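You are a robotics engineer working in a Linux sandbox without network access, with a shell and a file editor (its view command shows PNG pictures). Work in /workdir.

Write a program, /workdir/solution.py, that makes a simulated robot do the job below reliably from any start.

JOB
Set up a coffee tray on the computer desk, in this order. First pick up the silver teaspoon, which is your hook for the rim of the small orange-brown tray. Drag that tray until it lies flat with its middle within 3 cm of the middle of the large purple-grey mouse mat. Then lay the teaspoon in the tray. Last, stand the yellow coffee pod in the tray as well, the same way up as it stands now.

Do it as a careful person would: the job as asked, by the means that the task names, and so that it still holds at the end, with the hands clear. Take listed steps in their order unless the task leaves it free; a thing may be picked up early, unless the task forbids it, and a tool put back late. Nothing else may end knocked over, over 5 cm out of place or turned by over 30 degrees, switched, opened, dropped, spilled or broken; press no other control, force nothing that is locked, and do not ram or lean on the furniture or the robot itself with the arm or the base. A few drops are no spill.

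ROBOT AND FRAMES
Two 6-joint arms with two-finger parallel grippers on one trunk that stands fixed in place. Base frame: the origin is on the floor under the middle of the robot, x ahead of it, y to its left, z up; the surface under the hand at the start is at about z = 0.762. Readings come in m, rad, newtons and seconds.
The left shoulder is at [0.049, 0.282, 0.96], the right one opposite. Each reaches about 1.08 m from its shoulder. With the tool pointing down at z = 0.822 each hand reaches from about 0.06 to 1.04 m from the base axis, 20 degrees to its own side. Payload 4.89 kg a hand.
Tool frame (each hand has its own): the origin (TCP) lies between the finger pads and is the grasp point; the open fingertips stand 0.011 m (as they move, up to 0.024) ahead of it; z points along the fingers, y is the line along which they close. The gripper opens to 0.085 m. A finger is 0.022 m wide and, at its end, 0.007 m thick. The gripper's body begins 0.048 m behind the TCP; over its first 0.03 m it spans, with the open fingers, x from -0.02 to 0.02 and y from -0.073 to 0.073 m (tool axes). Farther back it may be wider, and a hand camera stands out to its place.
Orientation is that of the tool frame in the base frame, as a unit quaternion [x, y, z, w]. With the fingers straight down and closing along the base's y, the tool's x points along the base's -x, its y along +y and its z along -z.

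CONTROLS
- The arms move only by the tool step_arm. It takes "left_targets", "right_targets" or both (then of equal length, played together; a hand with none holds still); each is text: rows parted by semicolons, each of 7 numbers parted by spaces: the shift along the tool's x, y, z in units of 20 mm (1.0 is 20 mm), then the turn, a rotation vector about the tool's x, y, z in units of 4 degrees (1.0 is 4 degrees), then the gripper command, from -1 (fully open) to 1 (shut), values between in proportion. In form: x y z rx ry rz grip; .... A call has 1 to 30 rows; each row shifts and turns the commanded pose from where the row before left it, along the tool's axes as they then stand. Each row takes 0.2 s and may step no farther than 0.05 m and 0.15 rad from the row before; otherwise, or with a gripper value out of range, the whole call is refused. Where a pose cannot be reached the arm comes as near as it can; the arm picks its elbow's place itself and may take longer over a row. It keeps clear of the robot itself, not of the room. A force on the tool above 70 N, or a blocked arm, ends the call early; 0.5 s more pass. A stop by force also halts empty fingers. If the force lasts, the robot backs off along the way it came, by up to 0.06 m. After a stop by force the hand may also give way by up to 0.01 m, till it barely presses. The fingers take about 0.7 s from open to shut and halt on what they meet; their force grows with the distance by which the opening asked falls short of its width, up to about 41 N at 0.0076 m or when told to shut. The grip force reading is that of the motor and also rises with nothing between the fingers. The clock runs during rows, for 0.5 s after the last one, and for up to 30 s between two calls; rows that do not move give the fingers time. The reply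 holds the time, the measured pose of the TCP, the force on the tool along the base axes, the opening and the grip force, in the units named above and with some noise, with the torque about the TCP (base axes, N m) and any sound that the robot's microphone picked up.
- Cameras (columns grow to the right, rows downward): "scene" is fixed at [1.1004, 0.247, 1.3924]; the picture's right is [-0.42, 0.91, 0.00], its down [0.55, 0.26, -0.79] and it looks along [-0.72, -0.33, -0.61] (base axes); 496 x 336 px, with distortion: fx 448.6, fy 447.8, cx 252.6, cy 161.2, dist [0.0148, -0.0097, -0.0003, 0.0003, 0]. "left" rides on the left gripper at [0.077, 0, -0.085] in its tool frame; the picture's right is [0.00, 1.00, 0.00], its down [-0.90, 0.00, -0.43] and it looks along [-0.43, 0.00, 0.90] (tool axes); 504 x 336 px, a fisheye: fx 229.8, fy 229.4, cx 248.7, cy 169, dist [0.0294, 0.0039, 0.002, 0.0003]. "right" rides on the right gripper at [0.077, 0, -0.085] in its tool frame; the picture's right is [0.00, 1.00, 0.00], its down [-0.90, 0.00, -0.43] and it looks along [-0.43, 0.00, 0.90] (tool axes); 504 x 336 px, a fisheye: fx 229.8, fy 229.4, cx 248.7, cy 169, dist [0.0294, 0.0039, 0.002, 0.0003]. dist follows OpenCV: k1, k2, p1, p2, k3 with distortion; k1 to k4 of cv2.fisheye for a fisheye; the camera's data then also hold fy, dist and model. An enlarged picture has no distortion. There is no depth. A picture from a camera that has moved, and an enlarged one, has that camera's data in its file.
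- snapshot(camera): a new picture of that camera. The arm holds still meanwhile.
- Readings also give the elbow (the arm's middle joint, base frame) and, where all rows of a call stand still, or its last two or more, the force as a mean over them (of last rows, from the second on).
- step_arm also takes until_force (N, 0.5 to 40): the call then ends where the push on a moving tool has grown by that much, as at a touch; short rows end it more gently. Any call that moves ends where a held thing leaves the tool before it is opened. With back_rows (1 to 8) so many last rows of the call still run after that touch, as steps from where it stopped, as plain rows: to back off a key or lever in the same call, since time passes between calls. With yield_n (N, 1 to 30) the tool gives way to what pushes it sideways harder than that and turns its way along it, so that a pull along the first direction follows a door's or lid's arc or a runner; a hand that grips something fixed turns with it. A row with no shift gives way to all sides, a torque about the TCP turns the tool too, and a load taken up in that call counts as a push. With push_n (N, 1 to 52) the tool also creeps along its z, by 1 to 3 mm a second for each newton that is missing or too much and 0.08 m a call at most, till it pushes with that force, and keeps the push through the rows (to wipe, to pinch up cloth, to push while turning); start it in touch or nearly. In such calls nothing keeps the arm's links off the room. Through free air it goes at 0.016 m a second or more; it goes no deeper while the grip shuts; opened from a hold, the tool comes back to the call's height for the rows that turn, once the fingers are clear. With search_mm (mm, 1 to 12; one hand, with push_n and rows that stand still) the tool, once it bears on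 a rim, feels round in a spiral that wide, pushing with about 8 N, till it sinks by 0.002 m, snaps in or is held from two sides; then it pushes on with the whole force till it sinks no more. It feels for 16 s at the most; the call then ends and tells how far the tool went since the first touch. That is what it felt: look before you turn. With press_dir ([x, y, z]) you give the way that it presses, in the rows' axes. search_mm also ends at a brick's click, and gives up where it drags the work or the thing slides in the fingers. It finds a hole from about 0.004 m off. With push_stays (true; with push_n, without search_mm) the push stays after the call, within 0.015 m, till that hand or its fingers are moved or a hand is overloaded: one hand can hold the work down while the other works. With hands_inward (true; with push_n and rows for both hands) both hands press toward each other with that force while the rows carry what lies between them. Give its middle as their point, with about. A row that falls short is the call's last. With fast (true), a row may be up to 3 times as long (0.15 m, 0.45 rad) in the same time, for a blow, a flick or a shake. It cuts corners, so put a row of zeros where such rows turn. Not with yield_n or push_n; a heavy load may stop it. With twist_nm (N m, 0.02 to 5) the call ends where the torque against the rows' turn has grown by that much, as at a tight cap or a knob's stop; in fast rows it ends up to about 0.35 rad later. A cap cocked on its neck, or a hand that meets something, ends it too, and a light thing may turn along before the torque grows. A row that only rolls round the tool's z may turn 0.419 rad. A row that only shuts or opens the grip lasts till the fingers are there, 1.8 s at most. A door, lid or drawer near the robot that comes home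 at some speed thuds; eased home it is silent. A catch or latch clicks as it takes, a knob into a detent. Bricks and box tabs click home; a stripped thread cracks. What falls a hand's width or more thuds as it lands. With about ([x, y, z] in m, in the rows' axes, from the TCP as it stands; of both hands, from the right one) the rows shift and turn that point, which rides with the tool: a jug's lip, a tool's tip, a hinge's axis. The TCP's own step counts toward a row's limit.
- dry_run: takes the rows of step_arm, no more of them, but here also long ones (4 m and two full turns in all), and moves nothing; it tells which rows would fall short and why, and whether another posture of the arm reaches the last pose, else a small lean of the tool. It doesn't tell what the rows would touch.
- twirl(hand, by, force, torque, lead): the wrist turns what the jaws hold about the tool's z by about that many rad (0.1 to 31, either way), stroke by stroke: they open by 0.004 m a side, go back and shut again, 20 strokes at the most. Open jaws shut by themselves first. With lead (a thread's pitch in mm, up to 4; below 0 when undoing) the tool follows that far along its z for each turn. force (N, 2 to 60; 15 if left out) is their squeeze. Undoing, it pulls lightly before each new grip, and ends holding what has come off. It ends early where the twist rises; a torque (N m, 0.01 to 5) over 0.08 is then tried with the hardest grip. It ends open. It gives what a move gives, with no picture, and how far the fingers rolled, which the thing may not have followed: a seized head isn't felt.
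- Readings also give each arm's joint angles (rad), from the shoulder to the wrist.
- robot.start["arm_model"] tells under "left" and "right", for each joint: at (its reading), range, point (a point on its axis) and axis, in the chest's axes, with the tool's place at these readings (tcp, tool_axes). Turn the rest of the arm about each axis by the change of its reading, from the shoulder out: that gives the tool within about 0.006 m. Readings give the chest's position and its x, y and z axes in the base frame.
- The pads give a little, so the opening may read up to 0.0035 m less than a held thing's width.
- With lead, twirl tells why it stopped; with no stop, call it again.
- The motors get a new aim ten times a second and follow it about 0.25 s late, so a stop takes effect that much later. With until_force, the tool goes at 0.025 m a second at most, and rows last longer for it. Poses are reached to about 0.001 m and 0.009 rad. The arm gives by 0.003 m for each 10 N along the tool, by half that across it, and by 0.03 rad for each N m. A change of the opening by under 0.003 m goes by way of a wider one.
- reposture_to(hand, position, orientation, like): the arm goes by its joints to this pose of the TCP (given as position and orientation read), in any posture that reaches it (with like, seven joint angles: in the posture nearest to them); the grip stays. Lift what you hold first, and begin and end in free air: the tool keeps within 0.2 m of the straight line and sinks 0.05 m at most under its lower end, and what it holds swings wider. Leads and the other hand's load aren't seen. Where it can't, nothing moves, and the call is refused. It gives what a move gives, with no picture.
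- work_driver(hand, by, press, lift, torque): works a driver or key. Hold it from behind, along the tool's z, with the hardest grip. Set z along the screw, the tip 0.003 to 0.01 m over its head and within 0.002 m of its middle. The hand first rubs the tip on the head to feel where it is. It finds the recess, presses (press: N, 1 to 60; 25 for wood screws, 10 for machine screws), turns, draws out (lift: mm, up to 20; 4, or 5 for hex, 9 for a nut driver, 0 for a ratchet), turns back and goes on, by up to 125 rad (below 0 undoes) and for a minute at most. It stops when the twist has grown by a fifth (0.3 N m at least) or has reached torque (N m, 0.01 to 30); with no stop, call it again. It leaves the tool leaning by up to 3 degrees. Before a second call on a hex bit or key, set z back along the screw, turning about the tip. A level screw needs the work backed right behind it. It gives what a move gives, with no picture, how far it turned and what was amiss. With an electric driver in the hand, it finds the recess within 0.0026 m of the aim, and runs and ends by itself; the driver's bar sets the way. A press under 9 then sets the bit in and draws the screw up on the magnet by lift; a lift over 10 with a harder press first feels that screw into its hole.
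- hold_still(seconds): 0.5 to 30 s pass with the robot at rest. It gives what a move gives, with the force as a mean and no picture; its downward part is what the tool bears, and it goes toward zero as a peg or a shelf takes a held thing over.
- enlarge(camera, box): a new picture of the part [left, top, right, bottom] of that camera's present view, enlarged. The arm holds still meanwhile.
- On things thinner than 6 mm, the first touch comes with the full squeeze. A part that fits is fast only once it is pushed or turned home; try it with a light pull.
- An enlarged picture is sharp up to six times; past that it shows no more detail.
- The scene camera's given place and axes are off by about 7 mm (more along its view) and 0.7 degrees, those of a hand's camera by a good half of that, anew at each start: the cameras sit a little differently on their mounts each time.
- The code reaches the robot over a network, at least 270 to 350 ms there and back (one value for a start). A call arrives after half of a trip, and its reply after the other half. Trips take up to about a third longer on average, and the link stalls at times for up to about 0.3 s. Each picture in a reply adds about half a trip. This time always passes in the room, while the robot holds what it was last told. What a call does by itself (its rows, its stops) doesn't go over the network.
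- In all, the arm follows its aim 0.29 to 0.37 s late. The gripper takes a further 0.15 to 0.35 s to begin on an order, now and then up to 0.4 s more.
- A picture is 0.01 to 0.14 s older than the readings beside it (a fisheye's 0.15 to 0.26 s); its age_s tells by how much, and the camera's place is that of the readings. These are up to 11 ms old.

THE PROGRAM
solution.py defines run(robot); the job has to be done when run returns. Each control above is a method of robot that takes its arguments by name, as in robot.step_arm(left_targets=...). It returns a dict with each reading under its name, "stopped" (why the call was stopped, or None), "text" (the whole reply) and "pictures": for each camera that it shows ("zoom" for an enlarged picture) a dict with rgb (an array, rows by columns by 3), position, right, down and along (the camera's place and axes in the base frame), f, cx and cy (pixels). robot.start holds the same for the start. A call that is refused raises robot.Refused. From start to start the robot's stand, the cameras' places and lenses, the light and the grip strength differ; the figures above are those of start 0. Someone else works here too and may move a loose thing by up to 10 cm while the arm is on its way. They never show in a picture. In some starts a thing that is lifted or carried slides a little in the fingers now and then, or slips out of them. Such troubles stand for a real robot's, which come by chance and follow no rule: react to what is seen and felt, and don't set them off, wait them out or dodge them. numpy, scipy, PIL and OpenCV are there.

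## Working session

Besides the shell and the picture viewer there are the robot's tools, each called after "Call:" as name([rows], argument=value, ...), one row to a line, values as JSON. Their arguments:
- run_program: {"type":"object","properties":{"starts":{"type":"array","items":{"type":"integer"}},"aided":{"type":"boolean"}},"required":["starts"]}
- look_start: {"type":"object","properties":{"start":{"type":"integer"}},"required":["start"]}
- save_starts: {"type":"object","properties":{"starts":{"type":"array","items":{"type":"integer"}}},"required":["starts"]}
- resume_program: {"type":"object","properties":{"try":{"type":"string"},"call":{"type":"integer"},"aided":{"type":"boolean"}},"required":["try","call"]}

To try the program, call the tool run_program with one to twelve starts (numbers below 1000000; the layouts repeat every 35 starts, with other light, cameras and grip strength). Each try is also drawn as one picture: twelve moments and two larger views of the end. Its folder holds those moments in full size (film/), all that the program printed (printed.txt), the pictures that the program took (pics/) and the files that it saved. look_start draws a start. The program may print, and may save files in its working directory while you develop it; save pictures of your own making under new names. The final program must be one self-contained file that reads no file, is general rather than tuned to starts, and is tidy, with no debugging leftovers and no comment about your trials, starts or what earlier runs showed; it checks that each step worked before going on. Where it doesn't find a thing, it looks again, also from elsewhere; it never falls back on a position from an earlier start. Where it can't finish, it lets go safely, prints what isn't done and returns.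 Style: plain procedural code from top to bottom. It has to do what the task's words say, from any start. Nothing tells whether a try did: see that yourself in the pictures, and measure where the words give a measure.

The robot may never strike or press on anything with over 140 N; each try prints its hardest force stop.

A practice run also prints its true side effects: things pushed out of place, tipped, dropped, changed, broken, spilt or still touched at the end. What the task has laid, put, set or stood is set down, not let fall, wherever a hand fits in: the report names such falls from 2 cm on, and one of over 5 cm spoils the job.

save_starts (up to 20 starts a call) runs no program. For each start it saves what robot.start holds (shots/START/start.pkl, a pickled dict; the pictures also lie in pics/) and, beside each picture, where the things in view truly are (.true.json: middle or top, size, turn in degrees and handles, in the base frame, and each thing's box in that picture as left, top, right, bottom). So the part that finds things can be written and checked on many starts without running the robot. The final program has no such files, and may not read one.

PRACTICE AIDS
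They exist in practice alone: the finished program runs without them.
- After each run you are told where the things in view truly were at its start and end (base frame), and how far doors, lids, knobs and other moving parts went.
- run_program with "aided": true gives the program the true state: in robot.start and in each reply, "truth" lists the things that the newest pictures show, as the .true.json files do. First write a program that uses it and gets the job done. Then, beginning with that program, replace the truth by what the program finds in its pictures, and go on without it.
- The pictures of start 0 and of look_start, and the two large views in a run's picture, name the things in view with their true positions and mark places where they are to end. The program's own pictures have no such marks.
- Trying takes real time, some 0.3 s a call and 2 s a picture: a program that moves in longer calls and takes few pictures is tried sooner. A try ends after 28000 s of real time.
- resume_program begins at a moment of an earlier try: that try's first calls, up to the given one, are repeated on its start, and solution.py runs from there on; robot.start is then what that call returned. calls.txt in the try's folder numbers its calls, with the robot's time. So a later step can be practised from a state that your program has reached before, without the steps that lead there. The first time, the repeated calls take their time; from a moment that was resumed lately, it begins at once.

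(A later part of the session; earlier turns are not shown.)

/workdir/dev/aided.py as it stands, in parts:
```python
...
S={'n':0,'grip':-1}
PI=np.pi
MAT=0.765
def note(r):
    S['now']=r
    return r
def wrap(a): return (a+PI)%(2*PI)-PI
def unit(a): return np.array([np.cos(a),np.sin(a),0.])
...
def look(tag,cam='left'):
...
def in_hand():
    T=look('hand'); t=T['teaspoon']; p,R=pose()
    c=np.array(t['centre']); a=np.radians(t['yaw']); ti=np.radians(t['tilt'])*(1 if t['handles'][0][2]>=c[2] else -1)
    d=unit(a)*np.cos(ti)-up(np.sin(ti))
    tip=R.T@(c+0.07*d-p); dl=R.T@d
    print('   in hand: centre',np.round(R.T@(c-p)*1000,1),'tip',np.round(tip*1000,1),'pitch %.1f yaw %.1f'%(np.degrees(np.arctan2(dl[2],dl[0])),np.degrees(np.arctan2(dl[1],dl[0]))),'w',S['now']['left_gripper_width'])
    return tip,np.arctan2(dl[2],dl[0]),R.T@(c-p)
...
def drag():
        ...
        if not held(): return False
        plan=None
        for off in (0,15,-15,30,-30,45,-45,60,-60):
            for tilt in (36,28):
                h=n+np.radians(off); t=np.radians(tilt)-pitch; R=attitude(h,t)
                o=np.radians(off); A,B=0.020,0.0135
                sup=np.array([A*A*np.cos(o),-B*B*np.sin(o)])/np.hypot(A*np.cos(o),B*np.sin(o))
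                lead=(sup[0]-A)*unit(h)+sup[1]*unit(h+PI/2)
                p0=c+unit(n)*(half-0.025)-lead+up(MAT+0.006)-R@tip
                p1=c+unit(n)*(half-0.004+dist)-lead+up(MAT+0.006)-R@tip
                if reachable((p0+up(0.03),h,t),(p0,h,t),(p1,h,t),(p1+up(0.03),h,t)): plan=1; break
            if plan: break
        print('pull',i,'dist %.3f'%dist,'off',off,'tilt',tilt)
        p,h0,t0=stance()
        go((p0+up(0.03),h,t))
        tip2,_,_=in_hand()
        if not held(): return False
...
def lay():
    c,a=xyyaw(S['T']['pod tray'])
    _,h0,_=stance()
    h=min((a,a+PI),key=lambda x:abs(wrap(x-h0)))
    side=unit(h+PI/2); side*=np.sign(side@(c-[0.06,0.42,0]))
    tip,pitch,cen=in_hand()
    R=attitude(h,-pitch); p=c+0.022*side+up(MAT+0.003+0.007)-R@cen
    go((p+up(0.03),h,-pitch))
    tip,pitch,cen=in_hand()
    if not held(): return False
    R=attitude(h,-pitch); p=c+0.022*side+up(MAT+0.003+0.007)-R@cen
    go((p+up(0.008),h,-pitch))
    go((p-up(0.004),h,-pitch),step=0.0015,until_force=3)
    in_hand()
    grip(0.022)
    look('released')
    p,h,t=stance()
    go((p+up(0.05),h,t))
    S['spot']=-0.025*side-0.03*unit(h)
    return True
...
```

Call:
run_program(starts=[1], aided=true)

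```text
start 1: the program ran to its end; ended at 103 s after 70 calls; force stops 0; side effects: none; picture: runs/006_start1/film.png
truly, at the start (base frame, m): teaspoon middle [0.35, 0.21, 0.772], turned 0.0 degrees; pod tray middle [0.525, 0.32, 0.772], turned -90.0 degrees; mouse mat middle [0.415, 0.374, 0.763], turned -89.0 degrees; coffee pod middle [0.31, 0.535, 0.784], turned -90.0 degrees; desk lamp cord middle [0.539, 0.029, 0.842]; plus key middle [0.409, 0.642, 0.787], slid to -0.0 (shut 0.0, open 0.004); subtract key middle [0.428, 0.643, 0.787], slid to -0.0 (shut 0.0, open 0.004); number pad enter key middle [0.371, 0.639, 0.787], slid to -0.0 (shut 0.0, open 0.004); number pad nine key middle [0.408, 0.661, 0.787], slid to -0.0 (shut 0.0, open 0.004); number pad six key middle [0.389, 0.659, 0.787], slid to -0.0 (shut 0.0, open 0.004); multiply key middle [0.427, 0.662, 0.787], slid to -0.0 (shut 0.0, open 0.004); number pad three key middle [0.37, 0.658, 0.787], slid to -0.0 (shut 0.0, open 0.004); decimal point key middle [0.351, 0.657, 0.787], slid to -0.0 (shut 0.0, open 0.004); number pad eight key middle [0.406, 0.68, 0.787], slid to -0.0 (shut 0.0, open 0.004); number pad five key middle [0.387, 0.678, 0.787], slid to -0.0 (shut 0.0, open 0.004); divide key middle [0.425, 0.681, 0.787], slid to -0.0 (shut 0.0, open 0.004)
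truly, at the end (base frame, m): teaspoon middle [0.436, 0.373, 0.776], turned 87.0 degrees; pod tray middle [0.415, 0.374, 0.772], turned -93.0 degrees; mouse mat middle [0.415, 0.375, 0.763], turned -89.0 degrees; coffee pod middle [0.389, 0.344, 0.788], turned -91.0 degrees; ballpoint pen middle [0.644, 0.397, 0.838], turned -90.0 degrees; ballpoint pen middle [0.644, 0.427, 0.838], turned -90.0 degrees; ballpoint pen middle [0.67, 0.382, 0.838], turned -90.0 degrees; ballpoint pen middle [0.67, 0.412, 0.838], turned -90.0 degrees; ballpoint pen middle [0.67, 0.442, 0.838], turned -90.0 degrees; trinket pot lid middle [0.675, 0.31, 0.84], turned -90.0 degrees; ballpoint pen middle [0.696, 0.397, 0.838], turned -90.0 degrees; ballpoint pen middle [0.696, 0.427, 0.838], turned -90.0 degrees; pen cup middle [0.67, 0.412, 0.812], turned -90.0 degrees; computer glass door middle [0.745, 0.238, 1.044], turned to 0.0 degrees (shut 0.0, open 100.0); trinket pot middle [0.675, 0.31, 0.791], turned -90.0 degrees; subtract key middle [0.428, 0.643, 0.787], slid to -0.0 (shut 0.0, open 0.004)
truly, parts that move: plus key slides from 0 (shut) to 4 (open) mm: -0 at the start, -0 to -0 on the way, -0 at the end; subtract key slides from 0 (shut) to 4 (open) mm: -0 at the start, -0 to -0 on the way, -0 at the end; number pad enter key slides from 0 (shut) to 4 (open) mm: -0 at the start, -0 to -0 on the way, -0 at the end; number pad nine key slides from 0 (shut) to 4 (open) mm: -0 at the start, -0 to -0 on the way, -0 at the end; number pad six key slides from 0 (shut) to 4 (open) mm: -0 at the start, -0 to -0 on the way, -0 at the end; multiply key slides from 0 (shut) to 4 (open) mm: -0 at the start, -0 to -0 on the way, -0 at the end; number pad three key slides from 0 (shut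) to 4 (open) mm: -0 at the start, -0 to -0 on the way, -0 at the end; decimal point key slides from 0 (shut) to 4 (open) mm: -0 at the start, -0 to -0 on the way, -0 at the end
hand: centre [23.1 -0.1 19.9] tip [93.  -0.5 24.6] pitch 3.8 yaw -0.3 w 0.0083
go [0.4365 0.3515 0.8257] h 87 t -4 err [0.7 3.  2.3] F [0.2, -0.1, 0.5] w 0.0083 20.8 t 64.1 
   TRUE hand teaspoon [0.437, 0.376, 0.807] 88.0 7 [0.798, 0.817]
   in hand: centre [23.1 -0.6 20.4] tip [91.9 -1.5 33.7] pitch 11.0 yaw -0.7 w 0.0083
go [0.4344 0.3468 0.7969] h 87 t -10 err [-1.8  0.5 -1.7] F [-0.2, 1.1, 1.4] w 0.0083 21.1 t 65.9 
go [0.4355 0.3455 0.795 ] h 87 t -11 err [-0.7 -0.8  8.4] F [-0.2, 0.3, 1.2] w 0.0083 21.5 t 67.5 ["stopped in row 4 (left hand): the force on the tool changed by as much as was asked; the commanded pose now lies on the row's line, as far along as the tool got"]
   TRUE hand teaspoon [0.437, 0.373, 0.776] 87.0 2 [0.769, 0.784]
   in hand: centre [23.6 -0.  23.8] tip [91.9 -0.2 39.1] pitch 12.6 yaw -0.1 w 0.0083
grip 0.022 F [-0.6, 0.1, 0.1] w 0.0219 0.1 None t 69.6
   TRUE released teaspoon [0.436, 0.373, 0.776] 87.0 0 [0.769, 0.783]
go [0.436  0.3456 0.8466] h 87 t -11 err [0.4 0.  1.6] F [-0.2, -0.5, 0.2] w 0.0219 0.1 t 71.5 
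go [0.4343 0.3725 1.0278] h 181 t 0 err [-0.7 -2.8 -2.2] F [0.7, -0.1, -0.7] w 0.0219 0.0 t 75.5 
go [0.3102 0.5365 0.8822] h 181 t 0 err [0.2 1.5 2.2] F [-0.2, -0.5, -0.3] w 0.0853 0.0 t 79.8 
go [0.3095 0.5343 0.8033] h 181 t -0 err [-0.5 -0.7  0.3] F [0.4, -0.3, 0.7] w 0.0853 0.1 t 82.8 
grip 0.04 F [-0.1, -0.2, -0.1] w 0.0475 14.0 None t 85.3
go [0.3084 0.5354 0.8342] h 181 t -0 err [-1.6  0.4 -0.8] F [-0.4, 0.6, -1.1] w 0.0475 13.2 t 86.9 
   TRUE podup coffee pod [0.309, 0.535, 0.815] -90.0 1 [0.796, 0.835]
go [0.3896 0.3463 0.8371] h 181 t 0 err [1.2 0.9 2.1] F [-0.4, -0.2, -0.2] w 0.0475 13.5 t 90.7 
   TRUE podover coffee pod [0.39, 0.346, 0.819] -90.0 1 [0.799, 0.839]
go [0.3895 0.3455 0.8142] h 181 t 0 err [1.1 0.1 0.2] F [-0.1, -0.6, -1.0] w 0.0475 13.9 t 92.9 
go [0.3881 0.3441 0.8074] h 181 t 0 err [-0.3 -1.3  7.4] F [0.4, 0.0, 0.4] w 0.0475 14.2 t 95.0 ["stopped in row 6 (left hand): the force on the tool changed by as much as was asked; the commanded pose now lies on the row's line, as far along as the tool got"]
   TRUE poddown coffee pod [0.389, 0.344, 0.789] -90.0 1 [0.769, 0.809]
grip 0.07 F [0.9, -0.2, 0.2] w 0.0703 0.1 None t 97.2
go [0.3879 0.3469 0.881 ] h 181 t -0 err [-0.5  1.5  1. ] F [-0.1, -0.6, -0.1] w 0.0703 0.2 t 98.8 
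go [0.4373 0.3767 1.0286] h 181 t -0 err [ 2.3  1.4 -1.4] F [-0.2, 0.4, -0.4] w 0.0703 0.0 t 101.3 
   TRUE end coffee pod [0.389, 0.344, 0.788] -91.0 0 [0.769, 0.808]
```

```bash
cd /workdir && ls runs/006_start1 | tr '\n' ' '; grep -n "" runs/006_start1/printed.txt | cut -c1-150 | head -48
```

```text
calls.txt d00_over.pkl d01_overspoon.pkl d02_atspoon.pkl d03_hand.pkl d04_hand.pkl d05_hand.pkl d06_hand.pkl d07_hand.pkl d08_hooked.pkl d09_hand.pkl d10_pulled.pkl d11_hand.pkl d12_hand.pkl d13_hand.pkl d14_hooked.pkl d15_hand.pkl d16_pulled.pkl d17_hand.pkl d18_hand.pkl d19_hand.pkl d20_hand.pkl d21_released.pkl d22_laid.pkl d23_laid.pkl d24_overpod.pkl d25_atpod.pkl d26_podup.pkl d27_podover.pkl d28_poddown.pkl d29_end.pkl d30_end.pkl film film.png pics printed.txt solution.py 1:park [0.3437, -0.5108, 1.1193] [ 0.34660095 -0.50865606  1.12      ] None
2:go [0.4352 0.3751 1.0307] h 181 t 0 err [0.2 0.8 0.7] F [0.2, -0.3, -0.2] w 0.0852 0.0 t 6.5 
3:go [0.3276 0.2089 0.8623] h -0 t 0 err [-0.4 -1.1  2.3] F [-0.2, 0.2, 0.2] w 0.0335 0.1 t 13.1 
4:go [0.3286 0.2088 0.7963] h 0 t 0 err [ 0.6 -1.2 -1.7] F [0.4, 0.6, 1.0] w 0.0335 0.0 t 15.3 
5:go [0.3279 0.2099 0.7882] h 0 t -0 err [-0.1 -0.1  5.2] F [0.5, 0.1, 0.7] w 0.0335 0.0 t 18.4 ["stopped in row 9 (left hand): the force on the tool 
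6:go [0.327  0.2107 0.7902] h 0 t 0 err [-0.9  0.8  0. ] F [-0.3, -0.3, 0.1] w 0.0335 0.1 t 19.7 
7:grip 0 F [0.4, 0.7, 0.5] w 0.0083 20.9 None t 21.5
8:go [0.3277 0.2096 0.8231] h 0 t -0 err [-0.2 -0.3 -0.1] F [0.2, 1.1, -0.6] w 0.0083 20.9 t 22.9 
9:   TRUE hand teaspoon [0.351, 0.21, 0.805] 0.0 7 [0.796, 0.814]
10:   in hand: centre [23.3 -0.2 18.1] tip [92.7  0.1 26.8] pitch 7.1 yaw 0.3 w 0.0083
11:   in hand: centre [23.3 -0.2 18.1] tip [92.7  0.1 26.8] pitch 7.1 yaw 0.3 w 0.0083
12:pull 3 dist 0.110 off 0 tilt 28
13:go [0.5632 0.3184 0.8586] h 180 t 21 err [ 1.1 -1.5 -0.5] F [-0.2, 0.1, -0.7] w 0.0083 20.8 t 30.8 
14:   TRUE hand teaspoon [0.548, 0.319, 0.833] 180.0 22 [0.8, 0.867]
15:   in hand: centre [23.4  0.5 18.4] tip [93.4  0.1 19.5] pitch 0.9 yaw -0.3 w 0.0083
16:   in hand: centre [23.   0.5 17.5] tip [93.   0.1 18.6] pitch 0.9 yaw -0.3 w 0.0083
17:pull 3 dist 0.110 off 0 tilt 28
18:go [0.5601 0.3203 0.8606] h 180 t 27 err [0.7 0.4 0.7] F [0.1, 0.6, 0.3] w 0.0083 20.7 t 34.0 
19:   TRUE hand teaspoon [0.547, 0.32, 0.834] -180.0 28 [0.794, 0.874]
20:   in hand: centre [23.7 -0.3 17.8] tip [93.7 -0.1 19.3] pitch 1.2 yaw 0.1 w 0.0083
21:go [0.5573 0.3196 0.8299] h 180 t 27 err [-2.1 -0.3 -0. ] F [0.3, 0.1, -0.3] w 0.0083 21.2 t 36.8 
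22:   TRUE hooked teaspoon [0.545, 0.32, 0.803] -180.0 28 [0.763, 0.843]
23:go [0.4294 0.3199 0.8295] h 180 t 27 err [ 1.   0.  -0.4] F [0.0, -0.5, 0.5] w 0.0083 20.6 t 42.7 
24:   TRUE hand teaspoon [0.417, 0.32, 0.803] 180.0 29 [0.763, 0.843]
25:   TRUE hand pod tray [0.416, 0.321, 0.772] -92.0 0 [0.765, 0.78]
26:   in hand: centre [23.1  0.  18. ] tip [93.  -0.2 20.5] pitch 2.0 yaw -0.2 w 0.0083
27:go [0.4358 0.3188 0.8609] h 180 t 27 err [-0.6 -1.1  1. ] F [0.6, 0.3, 0.4] w 0.0083 20.5 t 45.9 
28:   TRUE hand teaspoon [0.424, 0.319, 0.834] -180.0 29 [0.794, 0.874]
29:   in hand: centre [22.7  0.2 18.6] tip [92.7  0.5 20.9] pitch 1.9 yaw 0.2 w 0.0083
30:   in hand: centre [22.7  0.2 18.6] tip [92.7  0.5 20.9] pitch 1.9 yaw 0.2 w 0.0083
31:pull 2 dist 0.054 off 0 tilt 36
32:go [0.4159 0.3313 0.8692] h 88 t 34 err [ 0.   0.4 -1.1] F [-0.1, 0.5, -0.3] w 0.0083 20.7 t 51.0 
33:   TRUE hand teaspoon [0.416, 0.34, 0.841] 88.0 36 [0.794, 0.888]
34:   in hand: centre [23.1 -0.3 18.3] tip [93.1 -0.6 20.2] pitch 1.5 yaw -0.3 w 0.0083
35:go [0.4162 0.3318 0.8407] h 88 t 34 err [0.3 0.9 0.4] F [-0.8, -0.4, 0.2] w 0.0083 20.7 t 53.6 
36:   TRUE hooked teaspoon [0.417, 0.341, 0.813] 88.0 35 [0.766, 0.859]
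37:go [0.4193 0.4054 0.8404] h 88 t 34 err [ 0.8 -0.4  0.1] F [-0.3, -2.0, 1.5] w 0.0083 20.8 t 57.7 
38:   TRUE hand teaspoon [0.419, 0.413, 0.811] 89.0 38 [0.762, 0.86]
39:   TRUE hand pod tray [0.415, 0.374, 0.772] -93.0 0 [0.765, 0.78]
40:   in hand: centre [22.7 -0.5 20.1] tip [92.6 -1.4 24.9] pitch 4.0 yaw -0.7 w 0.0083
41:go [0.4167 0.3961 0.8695] h 88 t 34 err [-1.5 -1.7 -0.8] F [0.3, 0.3, -0.1] w 0.0083 20.8 t 60.9 
42:   TRUE hand teaspoon [0.417, 0.404, 0.84] 88.0 38 [0.791, 0.889]
43:   in hand: centre [23.1 -0.1 19.9] tip [93.  -0.5 24.6] pitch 3.8 yaw -0.3 w 0.0083
44:   in hand: centre [23.1 -0.1 19.9] tip [93.  -0.5 24.6] pitch 3.8 yaw -0.3 w 0.0083
45:go [0.4365 0.3515 0.8257] h 87 t -4 err [0.7 3.  2.3] F [0.2, -0.1, 0.5] w 0.0083 20.8 t 64.1 
46:   TRUE hand teaspoon [0.437, 0.376, 0.807] 88.0 7 [0.798, 0.817]
47:   in hand: centre [23.1 -0.6 20.4] tip [91.9 -1.5 33.7] pitch 11.0 yaw -0.7 w 0.0083
48:go [0.4344 0.3468 0.7969] h 87 t -10 err [-1.8  0.5 -1.7] F [-0.2, 1.1, 1.4] w 0.0083 21.1 t 65.9 
```

View /workdir/runs/006_start1/film.png

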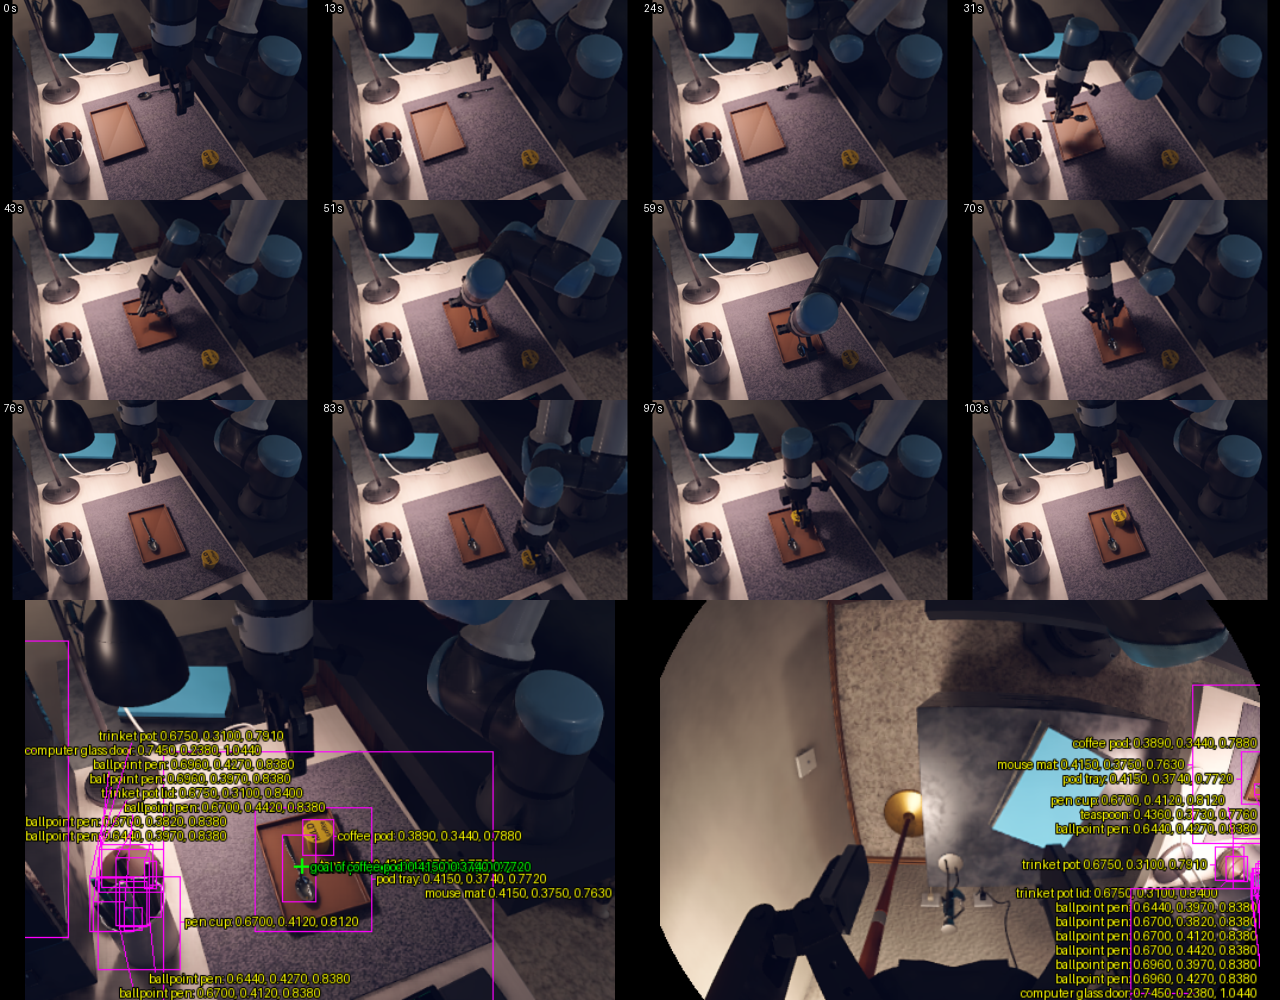

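```bash
cd /workdir && python3 - <<'E'
s=open('dev/aided.py').read()
s=s.replace("PI=np.pi\n","PI=np.pi\nimport builtins\nLOG=open('log.txt','w')\ndef print(*a): builtins.print(*a,file=LOG,flush=True)\n")
s=s.replace("    d=unit(a)*np.cos(ti)","    if t['tilt']<14: ti=np.arcsin((t['handles'][0][2]-c[2])/0.019)\n    d=unit(a)*np.cos(ti)")
s=s.replace("MAT+0.006","MAT+0.008").replace("MAT+0.003+0.007","MAT+0.004+0.007")
s=s.replace("    T=look('hand')","    T=look('hand') if S.get('last') is not S['now'] else S['T']; S['last']=S['now']")
open('dev/aided.py','w').write(s)
E
cp dev/aided.py solution.py
```

```text
(no output)
```

Call:
run_program(starts=[0,2,3,4,5,7], aided=true)

```text
start 0: the program ran to its end; ended at 130 s after 75 calls; force stops 0; side effects: none; picture: runs/007_start0/film.png
truly, at the start (base frame, m): teaspoon middle [0.431, -0.134, 0.772], turned -45.0 degrees; pod tray middle [0.633, -0.18, 0.772], turned -135.0 degrees; mouse mat middle [0.593, -0.064, 0.763], turned -134.0 degrees; coffee pod middle [0.633, 0.124, 0.784], turned -135.0 degrees; desk lamp cord middle [0.437, -0.396, 0.842]; decimal point key middle [0.748, 0.181, 0.787], slid to -0.0 (shut 0.0, open 0.004); number pad zero key middle [0.766, 0.203, 0.787], slid to -0.0 (shut 0.0, open 0.004); number pad enter key middle [0.75, 0.154, 0.787], slid to -0.0 (shut 0.0, open 0.004); number pad three key middle [0.762, 0.169, 0.787], slid to -0.0 (shut 0.0, open 0.004); number pad two key middle [0.774, 0.183, 0.787], slid to -0.0 (shut 0.0, open 0.004); right arrow key middle [0.788, 0.228, 0.787], slid to -0.0 (shut 0.0, open 0.004); number pad one key middle [0.787, 0.197, 0.787], slid to -0.0 (shut 0.0, open 0.004); number pad six key middle [0.776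, 0.156, 0.787], slid to -0.0 (shut 0.0, open 0.004); down arrow key middle [0.801, 0.242, 0.787], slid to -0.0 (shut 0.0, open 0.004); number pad five key middle [0.789, 0.171, 0.787], slid to -0.0 (shut 0.0, open 0.004); number pad four key middle [0.801, 0.185, 0.787], slid to -0.0 (shut 0.0, open 0.004)
truly, at the end (base frame, m): teaspoon middle [0.613, -0.076, 0.776], turned 45.0 degrees; pod tray middle [0.597, -0.062, 0.772], turned -133.0 degrees; mouse mat middle [0.593, -0.064, 0.763], turned -134.0 degrees; coffee pod middle [0.559, -0.066, 0.788], turned -135.0 degrees; ballpoint pen middle [0.772, -0.21, 0.838], turned -135.0 degrees; ballpoint pen middle [0.793, -0.189, 0.838], turned -135.0 degrees; ballpoint pen middle [0.779, -0.239, 0.838], turned -135.0 degrees; ballpoint pen middle [0.8, -0.218, 0.838], turned -135.0 degrees; ballpoint pen middle [0.822, -0.196, 0.838], turned -135.0 degrees; desk lamp cord middle [0.437, -0.396, 0.842]; trinket pot lid middle [0.732, -0.293, 0.84], turned -135.0 degrees; ballpoint pen middle [0.808, -0.246, 0.838], turned -135.0 degrees; ballpoint pen middle [0.829, -0.225, 0.838], turned -135.0 degrees; pen cup middle [0.8, -0.218, 0.812], turned -135.0 degrees; corner studio speaker middle [0.467, -0.812, 1.197], turned -177.0 degrees; computer glass door middle [0.731, -0.393, 1.044], turned to 0.0 degrees (shut 0.0, open 100.0)
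truly, parts that move: decimal point key slides from 0 (shut) to 4 (open) mm: -0 at the start, -0 to -0 on the way, -0 at the end; number pad zero key slides from 0 (shut) to 4 (open) mm: -0 at the start, -0 to -0 on the way, -0 at the end; number pad enter key slides from 0 (shut) to 4 (open) mm: -0 at the start, -0 to -0 on the way, -0 at the end; number pad three key slides from 0 (shut) to 4 (open) mm: -0 at the start, -0 to -0 on the way, -0 at the end; number pad two key slides from 0 (shut) to 4 (open) mm: -0 at the start, -0 to -0 on the way, -0 at the end; right arrow key slides from 0 (shut) to 4 (open) mm: -0 at the start, -0 to -0 on the way, -0 at the end; number pad one key slides from 0 (shut) to 4 (open) mm: -0 at the start, -0 to -0 on the way, -0 at the end; number pad six key slides from 0 (shut) to 4 (open) mm: -0 at the start, -0 to -0 on the way, -0 at the end

start 2: the program ran to its end; ended at 100 s after 61 calls; force stops 0; side effects: none; picture: runs/007_start2/film.png
truly, at the start (base frame, m): teaspoon middle [0.431, -0.064, 0.772], turned -45.0 degrees; pod tray middle [0.633, -0.11, 0.772], turned -135.0 degrees; mouse mat middle [0.593, 0.007, 0.763], turned -134.0 degrees; coffee pod middle [0.633, 0.194, 0.784], turned -135.0 degrees; desk lamp cord middle [0.437, -0.325, 0.842]; decimal point key middle [0.748, 0.252, 0.787], slid to -0.0 (shut 0.0, open 0.004); number pad zero key middle [0.766, 0.273, 0.787], slid to -0.0 (shut 0.0, open 0.004); number pad enter key middle [0.75, 0.225, 0.787], slid to -0.0 (shut 0.0, open 0.004); number pad three key middle [0.762, 0.239, 0.787], slid to -0.0 (shut 0.0, open 0.004); right arrow key middle [0.788, 0.298, 0.787], slid to -0.0 (shut 0.0, open 0.004); number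 pad two key middle [0.774, 0.254, 0.787], slid to -0.0 (shut 0.0, open 0.004); number pad one key middle [0.787, 0.268, 0.787], slid to -0.0 (shut 0.0, open 0.004); down arrow key middle [0.801, 0.313, 0.787], slid to -0.0 (shut 0.0, open 0.004); number pad six key middle [0.776, 0.227, 0.787], slid to -0.0 (shut 0.0, open 0.004); number pad five key middle [0.789, 0.241, 0.787], slid to -0.0 (shut 0.0, open 0.004); left arrow key middle [0.813, 0.327, 0.787], slid to -0.0 (shut 0.0, open 0.004)
truly, at the end (base frame, m): teaspoon middle [0.607, -0.01, 0.776], turned 45.0 degrees; pod tray middle [0.591, 0.005, 0.772], turned -135.0 degrees; mouse mat middle [0.593, 0.007, 0.763], turned -134.0 degrees; coffee pod middle [0.55, 0.002, 0.788], turned -135.0 degrees; corner studio speaker middle [0.467, -0.741, 1.197], turned -177.0 degrees; ballpoint pen middle [0.772, -0.139, 0.838], turned -135.0 degrees; ballpoint pen middle [0.793, -0.118, 0.838], turned -135.0 degrees; ballpoint pen middle [0.779, -0.169, 0.838], turned -135.0 degrees; ballpoint pen middle [0.8, -0.147, 0.838], turned -135.0 degrees; ballpoint pen middle [0.822, -0.126, 0.838], turned -135.0 degrees; trinket pot lid middle [0.732, -0.223, 0.84], turned -135.0 degrees; ballpoint pen middle [0.808, -0.176, 0.838], turned -135.0 degrees; ballpoint pen middle [0.829, -0.155, 0.838], turned -135.0 degrees; pen cup middle [0.8, -0.147, 0.812], turned -135.0 degrees; computer glass door middle [0.731, -0.323, 1.044], turned to 0.0 degrees (shut 0.0, open 100.0); trinket pot middle [0.732, -0.223, 0.791], turned -135.0 degrees
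truly, parts that move: decimal point key slides from 0 (shut) to 4 (open) mm: -0 at the start, -0 to -0 on the way, -0 at the end; number pad zero key slides from 0 (shut) to 4 (open) mm: -0 at the start, -0 to -0 on the way, -0 at the end; number pad enter key slides from 0 (shut) to 4 (open) mm: -0 at the start, -0 to -0 on the way, -0 at the end; number pad three key slides from 0 (shut) to 4 (open) mm: -0 at the start, -0 to -0 on the way, -0 at the end; right arrow key slides from 0 (shut) to 4 (open) mm: -0 at the start, -0 to -0 on the way, -0 at the end; number pad two key slides from 0 (shut) to 4 (open) mm: -0 at the start, -0 to -0 on the way, -0 at the end; number pad one key slides from 0 (shut) to 4 (open) mm: -0 at the start, -0 to -0 on the way, -0 at the end; down arrow key slides from 0 (shut) to 4 (open) mm: -0 at the start, -0 to -0 on the way, -0 at the end

start 3: the program ran to its end; ended at 302 s after 210 calls; force stops 0; side effects: teaspoon was dropped, not set down; picture: runs/007_start3/film.png
truly, at the start (base frame, m): teaspoon middle [0.431, -0.134, 0.772], turned -45.0 degrees; pod tray middle [0.633, -0.18, 0.772], turned -135.0 degrees; mouse mat middle [0.593, -0.064, 0.763], turned -134.0 degrees; coffee pod middle [0.633, 0.124, 0.784], turned -135.0 degrees; desk lamp cord middle [0.437, -0.396, 0.842]; computer glass door middle [0.731, -0.394, 1.044], turned to 0.0 degrees (shut 0.0, open 100.0); desk lamp middle [0.561, -0.39, 0.995], turned -135.0 degrees; desk lamp button middle [0.552, -0.424, 0.779], slid to -0.0 (shut 0.0, open 0.003); number pad enter key middle [0.75, 0.154, 0.787], slid to -0.0 (shut 0.0, open 0.004); decimal point key middle [0.748, 0.181, 0.787], slid to -0.0 (shut 0.0, open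 0.004); trinket pot lid middle [0.732, -0.293, 0.84], turned -135.0 degrees; number pad three key middle [0.762, 0.169, 0.787], slid to -0.0 (shut 0.0, open 0.004); number pad zero key middle [0.766, 0.203, 0.787], slid to -0.0 (shut 0.0, open 0.004); number pad six key middle [0.776, 0.156, 0.787], slid to -0.0 (shut 0.0, open 0.004); number pad two key middle [0.774, 0.183, 0.787], slid to -0.0 (shut 0.0, open 0.004); plus key middle [0.778, 0.129, 0.787], slid to -0.0 (shut 0.0, open 0.004)
truly, at the end (base frame, m): teaspoon middle [0.608, -0.073, 0.776], turned 53.0 degrees; pod tray middle [0.592, -0.06, 0.772], turned -129.0 degrees; mouse mat middle [0.593, -0.064, 0.763], turned -134.0 degrees; coffee pod middle [0.555, -0.068, 0.788], turned -135.0 degrees; ballpoint pen middle [0.772, -0.21, 0.838], turned -135.0 degrees; ballpoint pen middle [0.793, -0.189, 0.838], turned -135.0 degrees; ballpoint pen middle [0.779, -0.239, 0.838], turned -135.0 degrees; ballpoint pen middle [0.8, -0.218, 0.838], turned -135.0 degrees; ballpoint pen middle [0.822, -0.196, 0.838], turned -135.0 degrees; desk lamp cord middle [0.437, -0.396, 0.842]; trinket pot lid middle [0.732, -0.293, 0.84], turned -135.0 degrees; ballpoint pen middle [0.808, -0.247, 0.838], turned -135.0 degrees; ballpoint pen middle [0.829, -0.225, 0.838], turned -135.0 degrees; pen cup middle [0.8, -0.218, 0.812], turned -135.0 degrees; corner studio speaker middle [0.467, -0.812, 1.197], turned -177.0 degrees; computer glass door middle [0.731, -0.394, 1.044], turned to 0.0 degrees (shut 0.0, open 100.0)
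truly, parts that move: computer glass door turns from 0 (shut) to 100 (open) degrees: 0 at the start, 0 to 0 on the way, 0 at the end; desk lamp button slides from 0 (shut) to 3 (open) mm: -0 at the start, -0 to -0 on the way, -0 at the end; number pad enter key slides from 0 (shut) to 4 (open) mm: -0 at the start, -0 to -0 on the way, -0 at the end; decimal point key slides from 0 (shut) to 4 (open) mm: -0 at the start, -0 to -0 on the way, -0 at the end; number pad three key slides from 0 (shut) to 4 (open) mm: -0 at the start, -0 to -0 on the way, -0 at the end; number pad zero key slides from 0 (shut) to 4 (open) mm: -0 at the start, -0 to -0 on the way, -0 at the end; number pad six key slides from 0 (shut) to 4 (open) mm: -0 at the start, -0 to -0 on the way, -0 at the end; number pad two key slides from 0 (shut) to 4 (open) mm: -0 at the start, -0 to -0 on the way, -0 at the end

start 4: the program ran to its end; ended at 111 s after 76 calls; force stops 0; side effects: none; picture: runs/007_start4/film.png
truly, at the start (base frame, m): teaspoon middle [0.35, 0.21, 0.772], turned 0.0 degrees; pod tray middle [0.525, 0.32, 0.772], turned -90.0 degrees; mouse mat middle [0.415, 0.374, 0.763], turned -89.0 degrees; coffee pod middle [0.31, 0.535, 0.784], turned -90.0 degrees; desk lamp cord middle [0.539, 0.029, 0.842]; desk lamp middle [0.623, 0.121, 0.995], turned -90.0 degrees; number pad enter key middle [0.371, 0.639, 0.787], slid to -0.0 (shut 0.0, open 0.004); desk lamp button middle [0.64, 0.09, 0.779], slid to -0.0 (shut 0.0, open 0.003); plus key middle [0.409, 0.642, 0.787], slid to -0.0 (shut 0.0, open 0.004); decimal point key middle [0.351, 0.657, 0.787], slid to -0.0 (shut 0.0, open 0.004); number pad three key middle [0.37, 0.658, 0.787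], slid to -0.0 (shut 0.0, open 0.004); number pad six key middle [0.389, 0.659, 0.787], slid to -0.0 (shut 0.0, open 0.004); subtract key middle [0.428, 0.643, 0.787], slid to -0.0 (shut 0.0, open 0.004); number pad nine key middle [0.408, 0.661, 0.787], slid to -0.0 (shut 0.0, open 0.004); number pad two key middle [0.368, 0.677, 0.787], slid to -0.0 (shut 0.0, open 0.004); number pad five key middle [0.387, 0.678, 0.787], slid to -0.0 (shut 0.0, open 0.004)
truly, at the end (base frame, m): teaspoon middle [0.438, 0.373, 0.776], turned 90.0 degrees; pod tray middle [0.416, 0.373, 0.772], turned -90.0 degrees; mouse mat middle [0.415, 0.374, 0.763], turned -89.0 degrees; coffee pod middle [0.392, 0.343, 0.788], turned -90.0 degrees; ballpoint pen middle [0.644, 0.397, 0.838], turned -90.0 degrees; ballpoint pen middle [0.644, 0.427, 0.838], turned -90.0 degrees; ballpoint pen middle [0.67, 0.381, 0.838], turned -90.0 degrees; ballpoint pen middle [0.67, 0.412, 0.838], turned -90.0 degrees; ballpoint pen middle [0.67, 0.442, 0.838], turned -90.0 degrees; trinket pot lid middle [0.675, 0.31, 0.84], turned -90.0 degrees; ballpoint pen middle [0.696, 0.397, 0.838], turned -90.0 degrees; ballpoint pen middle [0.696, 0.427, 0.838], turned -90.0 degrees; pen cup middle [0.67, 0.412, 0.812], turned -90.0 degrees; computer glass door middle [0.745, 0.238, 1.044], turned to 0.0 degrees (shut 0.0, open 100.0); trinket pot middle [0.675, 0.31, 0.791], turned -90.0 degrees; plus key middle [0.409, 0.642, 0.787], slid to -0.0 (shut 0.0, open 0.004)
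truly, parts that move: number pad enter key slides from 0 (shut) to 4 (open) mm: -0 at the start, -0 to -0 on the way, -0 at the end; desk lamp button slides from 0 (shut) to 3 (open) mm: -0 at the start, -0 to -0 on the way, -0 at the end; plus key slides from 0 (shut) to 4 (open) mm: -0 at the start, -0 to -0 on the way, -0 at the end; decimal point key slides from 0 (shut) to 4 (open) mm: -0 at the start, -0 to -0 on the way, -0 at the end; number pad three key slides from 0 (shut) to 4 (open) mm: -0 at the start, -0 to -0 on the way, -0 at the end; number pad six key slides from 0 (shut) to 4 (open) mm: -0 at the start, -0 to -0 on the way, -0 at the end; subtract key slides from 0 (shut) to 4 (open) mm: -0 at the start, -0 to -0 on the way, -0 at the end; number pad nine key slides from 0 (shut) to 4 (open) mm: -0 at the start, -0 to -0 on the way, -0 at the end

start 5: the program ran to its end; ended at 162 s after 106 calls; force stops 0; side effects: desk lamp was pushed out of place; desk lamp cord was pushed out of place; desk lamp is still touched; teaspoon was dropped, not set down; picture: runs/007_start5/film.png
truly, at the start (base frame, m): teaspoon middle [0.431, -0.064, 0.772], turned -45.0 degrees; pod tray middle [0.633, -0.109, 0.772], turned -135.0 degrees; mouse mat middle [0.593, 0.007, 0.763], turned -134.0 degrees; coffee pod middle [0.633, 0.195, 0.784], turned -135.0 degrees; desk lamp cord middle [0.437, -0.325, 0.842]; desk lamp middle [0.561, -0.319, 0.995], turned -135.0 degrees; desk lamp button middle [0.552, -0.353, 0.779], slid to -0.0 (shut 0.0, open 0.003); computer glass door middle [0.731, -0.323, 1.044], turned to 0.0 degrees (shut 0.0, open 100.0); trinket pot lid middle [0.732, -0.223, 0.84], turned -135.0 degrees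; number pad enter key middle [0.75, 0.225, 0.787], slid to -0.0 (shut 0.0, open 0.004); decimal point key middle [0.748, 0.252, 0.787], slid to -0.0 (shut 0.0, open 0.004); number pad three key middle [0.762, 0.239, 0.787], slid to -0.0 (shut 0.0, open 0.004); trinket pot middle [0.732, -0.223, 0.791], turned -135.0 degrees; number pad zero key middle [0.766, 0.273, 0.787], slid to -0.0 (shut 0.0, open 0.004); number pad six key middle [0.776, 0.227, 0.787], slid to -0.0 (shut 0.0, open 0.004); number pad two key middle [0.774, 0.254, 0.787], slid to -0.0 (shut 0.0, open 0.004)
truly, at the end (base frame, m): teaspoon middle [0.622, -0.01, 0.777], turned 46.0 degrees; pod tray middle [0.589, 0.019, 0.772], turned -140.0 degrees; mouse mat middle [0.593, 0.007, 0.763], turned -134.0 degrees; coffee pod middle [0.55, 0.016, 0.788], turned -134.0 degrees; desk lamp middle [0.485, 0.037, 1.26], turned -116.0 degrees; desk lamp button middle [0.516, 0.086, 1.05], slid to -0.0 (shut 0.0, open 0.003); desk lamp cord middle [0.407, -0.165, 1.011]; corner studio speaker middle [0.467, -0.741, 1.197], turned -177.0 degrees; ballpoint pen middle [0.772, -0.139, 0.838], turned -135.0 degrees; ballpoint pen middle [0.793, -0.118, 0.838], turned -135.0 degrees; ballpoint pen middle [0.779, -0.168, 0.838], turned -135.0 degrees; ballpoint pen middle [0.8, -0.147, 0.838], turned -135.0 degrees; ballpoint pen middle [0.822, -0.126, 0.838], turned -135.0 degrees; trinket pot lid middle [0.732, -0.223, 0.84], turned -135.0 degrees; ballpoint pen middle [0.808, -0.176, 0.838], turned -135.0 degrees; ballpoint pen middle [0.829, -0.155, 0.838], turned -135.0 degrees
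truly, parts that move: desk lamp button slides from 0 (shut) to 3 (open) mm: -0 at the start, -0 to -0 on the way, -0 at the end; computer glass door turns from 0 (shut) to 100 (open) degrees: 0 at the start, 0 to 0 on the way, 0 at the end; number pad enter key slides from 0 (shut) to 4 (open) mm: -0 at the start, -0 to -0 on the way, -0 at the end; decimal point key slides from 0 (shut) to 4 (open) mm: -0 at the start, -0 to -0 on the way, -0 at the end; number pad three key slides from 0 (shut) to 4 (open) mm: -0 at the start, -0 to -0 on the way, -0 at the end; number pad zero key slides from 0 (shut) to 4 (open) mm: -0 at the start, -0 to -0 on the way, -0 at the end; number pad six key slides from 0 (shut) to 4 (open) mm: -0 at the start, -0 to -0 on the way, -0 at the end; number pad two key slides from 0 (shut) to 4 (open) mm: -0 at the start, -0 to -0 on the way, -0 at the end

start 7: the program ran to its end; ended at 106 s after 67 calls; force stops 0; side effects: none; picture: runs/007_start7/film.png
truly, at the start (base frame, m): teaspoon middle [0.35, 0.21, 0.772], turned 0.0 degrees; pod tray middle [0.525, 0.32, 0.772], turned -90.0 degrees; mouse mat middle [0.415, 0.374, 0.763], turned -89.0 degrees; coffee pod middle [0.31, 0.535, 0.784], turned -90.0 degrees; desk lamp cord middle [0.539, 0.029, 0.842]; plus key middle [0.409, 0.642, 0.787], slid to -0.0 (shut 0.0, open 0.004); number pad enter key middle [0.371, 0.639, 0.787], slid to -0.0 (shut 0.0, open 0.004); subtract key middle [0.428, 0.643, 0.787], slid to -0.0 (shut 0.0, open 0.004); number pad six key middle [0.389, 0.659, 0.787], slid to -0.0 (shut 0.0, open 0.004); number pad nine key middle [0.408, 0.661, 0.787], slid to -0.0 (shut 0.0, open 0.004); number pad three key middle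 [0.37, 0.658, 0.787], slid to -0.0 (shut 0.0, open 0.004); multiply key middle [0.427, 0.662, 0.787], slid to -0.0 (shut 0.0, open 0.004); decimal point key middle [0.351, 0.657, 0.787], slid to -0.0 (shut 0.0, open 0.004); number pad five key middle [0.387, 0.678, 0.787], slid to -0.0 (shut 0.0, open 0.004); number pad eight key middle [0.406, 0.68, 0.787], slid to -0.0 (shut 0.0, open 0.004); number pad two key middle [0.368, 0.677, 0.787], slid to -0.0 (shut 0.0, open 0.004)
truly, at the end (base frame, m): teaspoon middle [0.44, 0.374, 0.776], turned 88.0 degrees; pod tray middle [0.418, 0.374, 0.772], turned -92.0 degrees; mouse mat middle [0.415, 0.374, 0.763], turned -89.0 degrees; coffee pod middle [0.392, 0.345, 0.788], turned -90.0 degrees; ballpoint pen middle [0.644, 0.397, 0.838], turned -90.0 degrees; ballpoint pen middle [0.644, 0.427, 0.838], turned -90.0 degrees; ballpoint pen middle [0.67, 0.381, 0.838], turned -90.0 degrees; ballpoint pen middle [0.67, 0.412, 0.838], turned -90.0 degrees; ballpoint pen middle [0.67, 0.442, 0.838], turned -90.0 degrees; trinket pot lid middle [0.675, 0.31, 0.84], turned -90.0 degrees; ballpoint pen middle [0.696, 0.397, 0.838], turned -90.0 degrees; ballpoint pen middle [0.696, 0.427, 0.838], turned -90.0 degrees; pen cup middle [0.67, 0.412, 0.812], turned -90.0 degrees; computer glass door middle [0.745, 0.238, 1.044], turned to 0.0 degrees (shut 0.0, open 100.0); trinket pot middle [0.675, 0.31, 0.791], turned -90.0 degrees; plus key middle [0.409, 0.642, 0.787], slid to -0.0 (shut 0.0, open 0.004)
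truly, parts that move: plus key slides from 0 (shut) to 4 (open) mm: -0 at the start, -0 to -0 on the way, -0 at the end; number pad enter key slides from 0 (shut) to 4 (open) mm: -0 at the start, -0 to -0 on the way, -0 at the end; subtract key slides from 0 (shut) to 4 (open) mm: -0 at the start, -0 to -0 on the way, -0 at the end; number pad six key slides from 0 (shut) to 4 (open) mm: -0 at the start, -0 to -0 on the way, -0 at the end; number pad nine key slides from 0 (shut) to 4 (open) mm: -0 at the start, -0 to -0 on the way, -0 at the end; number pad three key slides from 0 (shut) to 4 (open) mm: -0 at the start, -0 to -0 on the way, -0 at the end; multiply key slides from 0 (shut) to 4 (open) mm: -0 at the start, -0 to -0 on the way, -0 at the end; decimal point key slides from 0 (shut) to 4 (open) mm: -0 at the start, -0 to -0 on the way, -0 at the end
```

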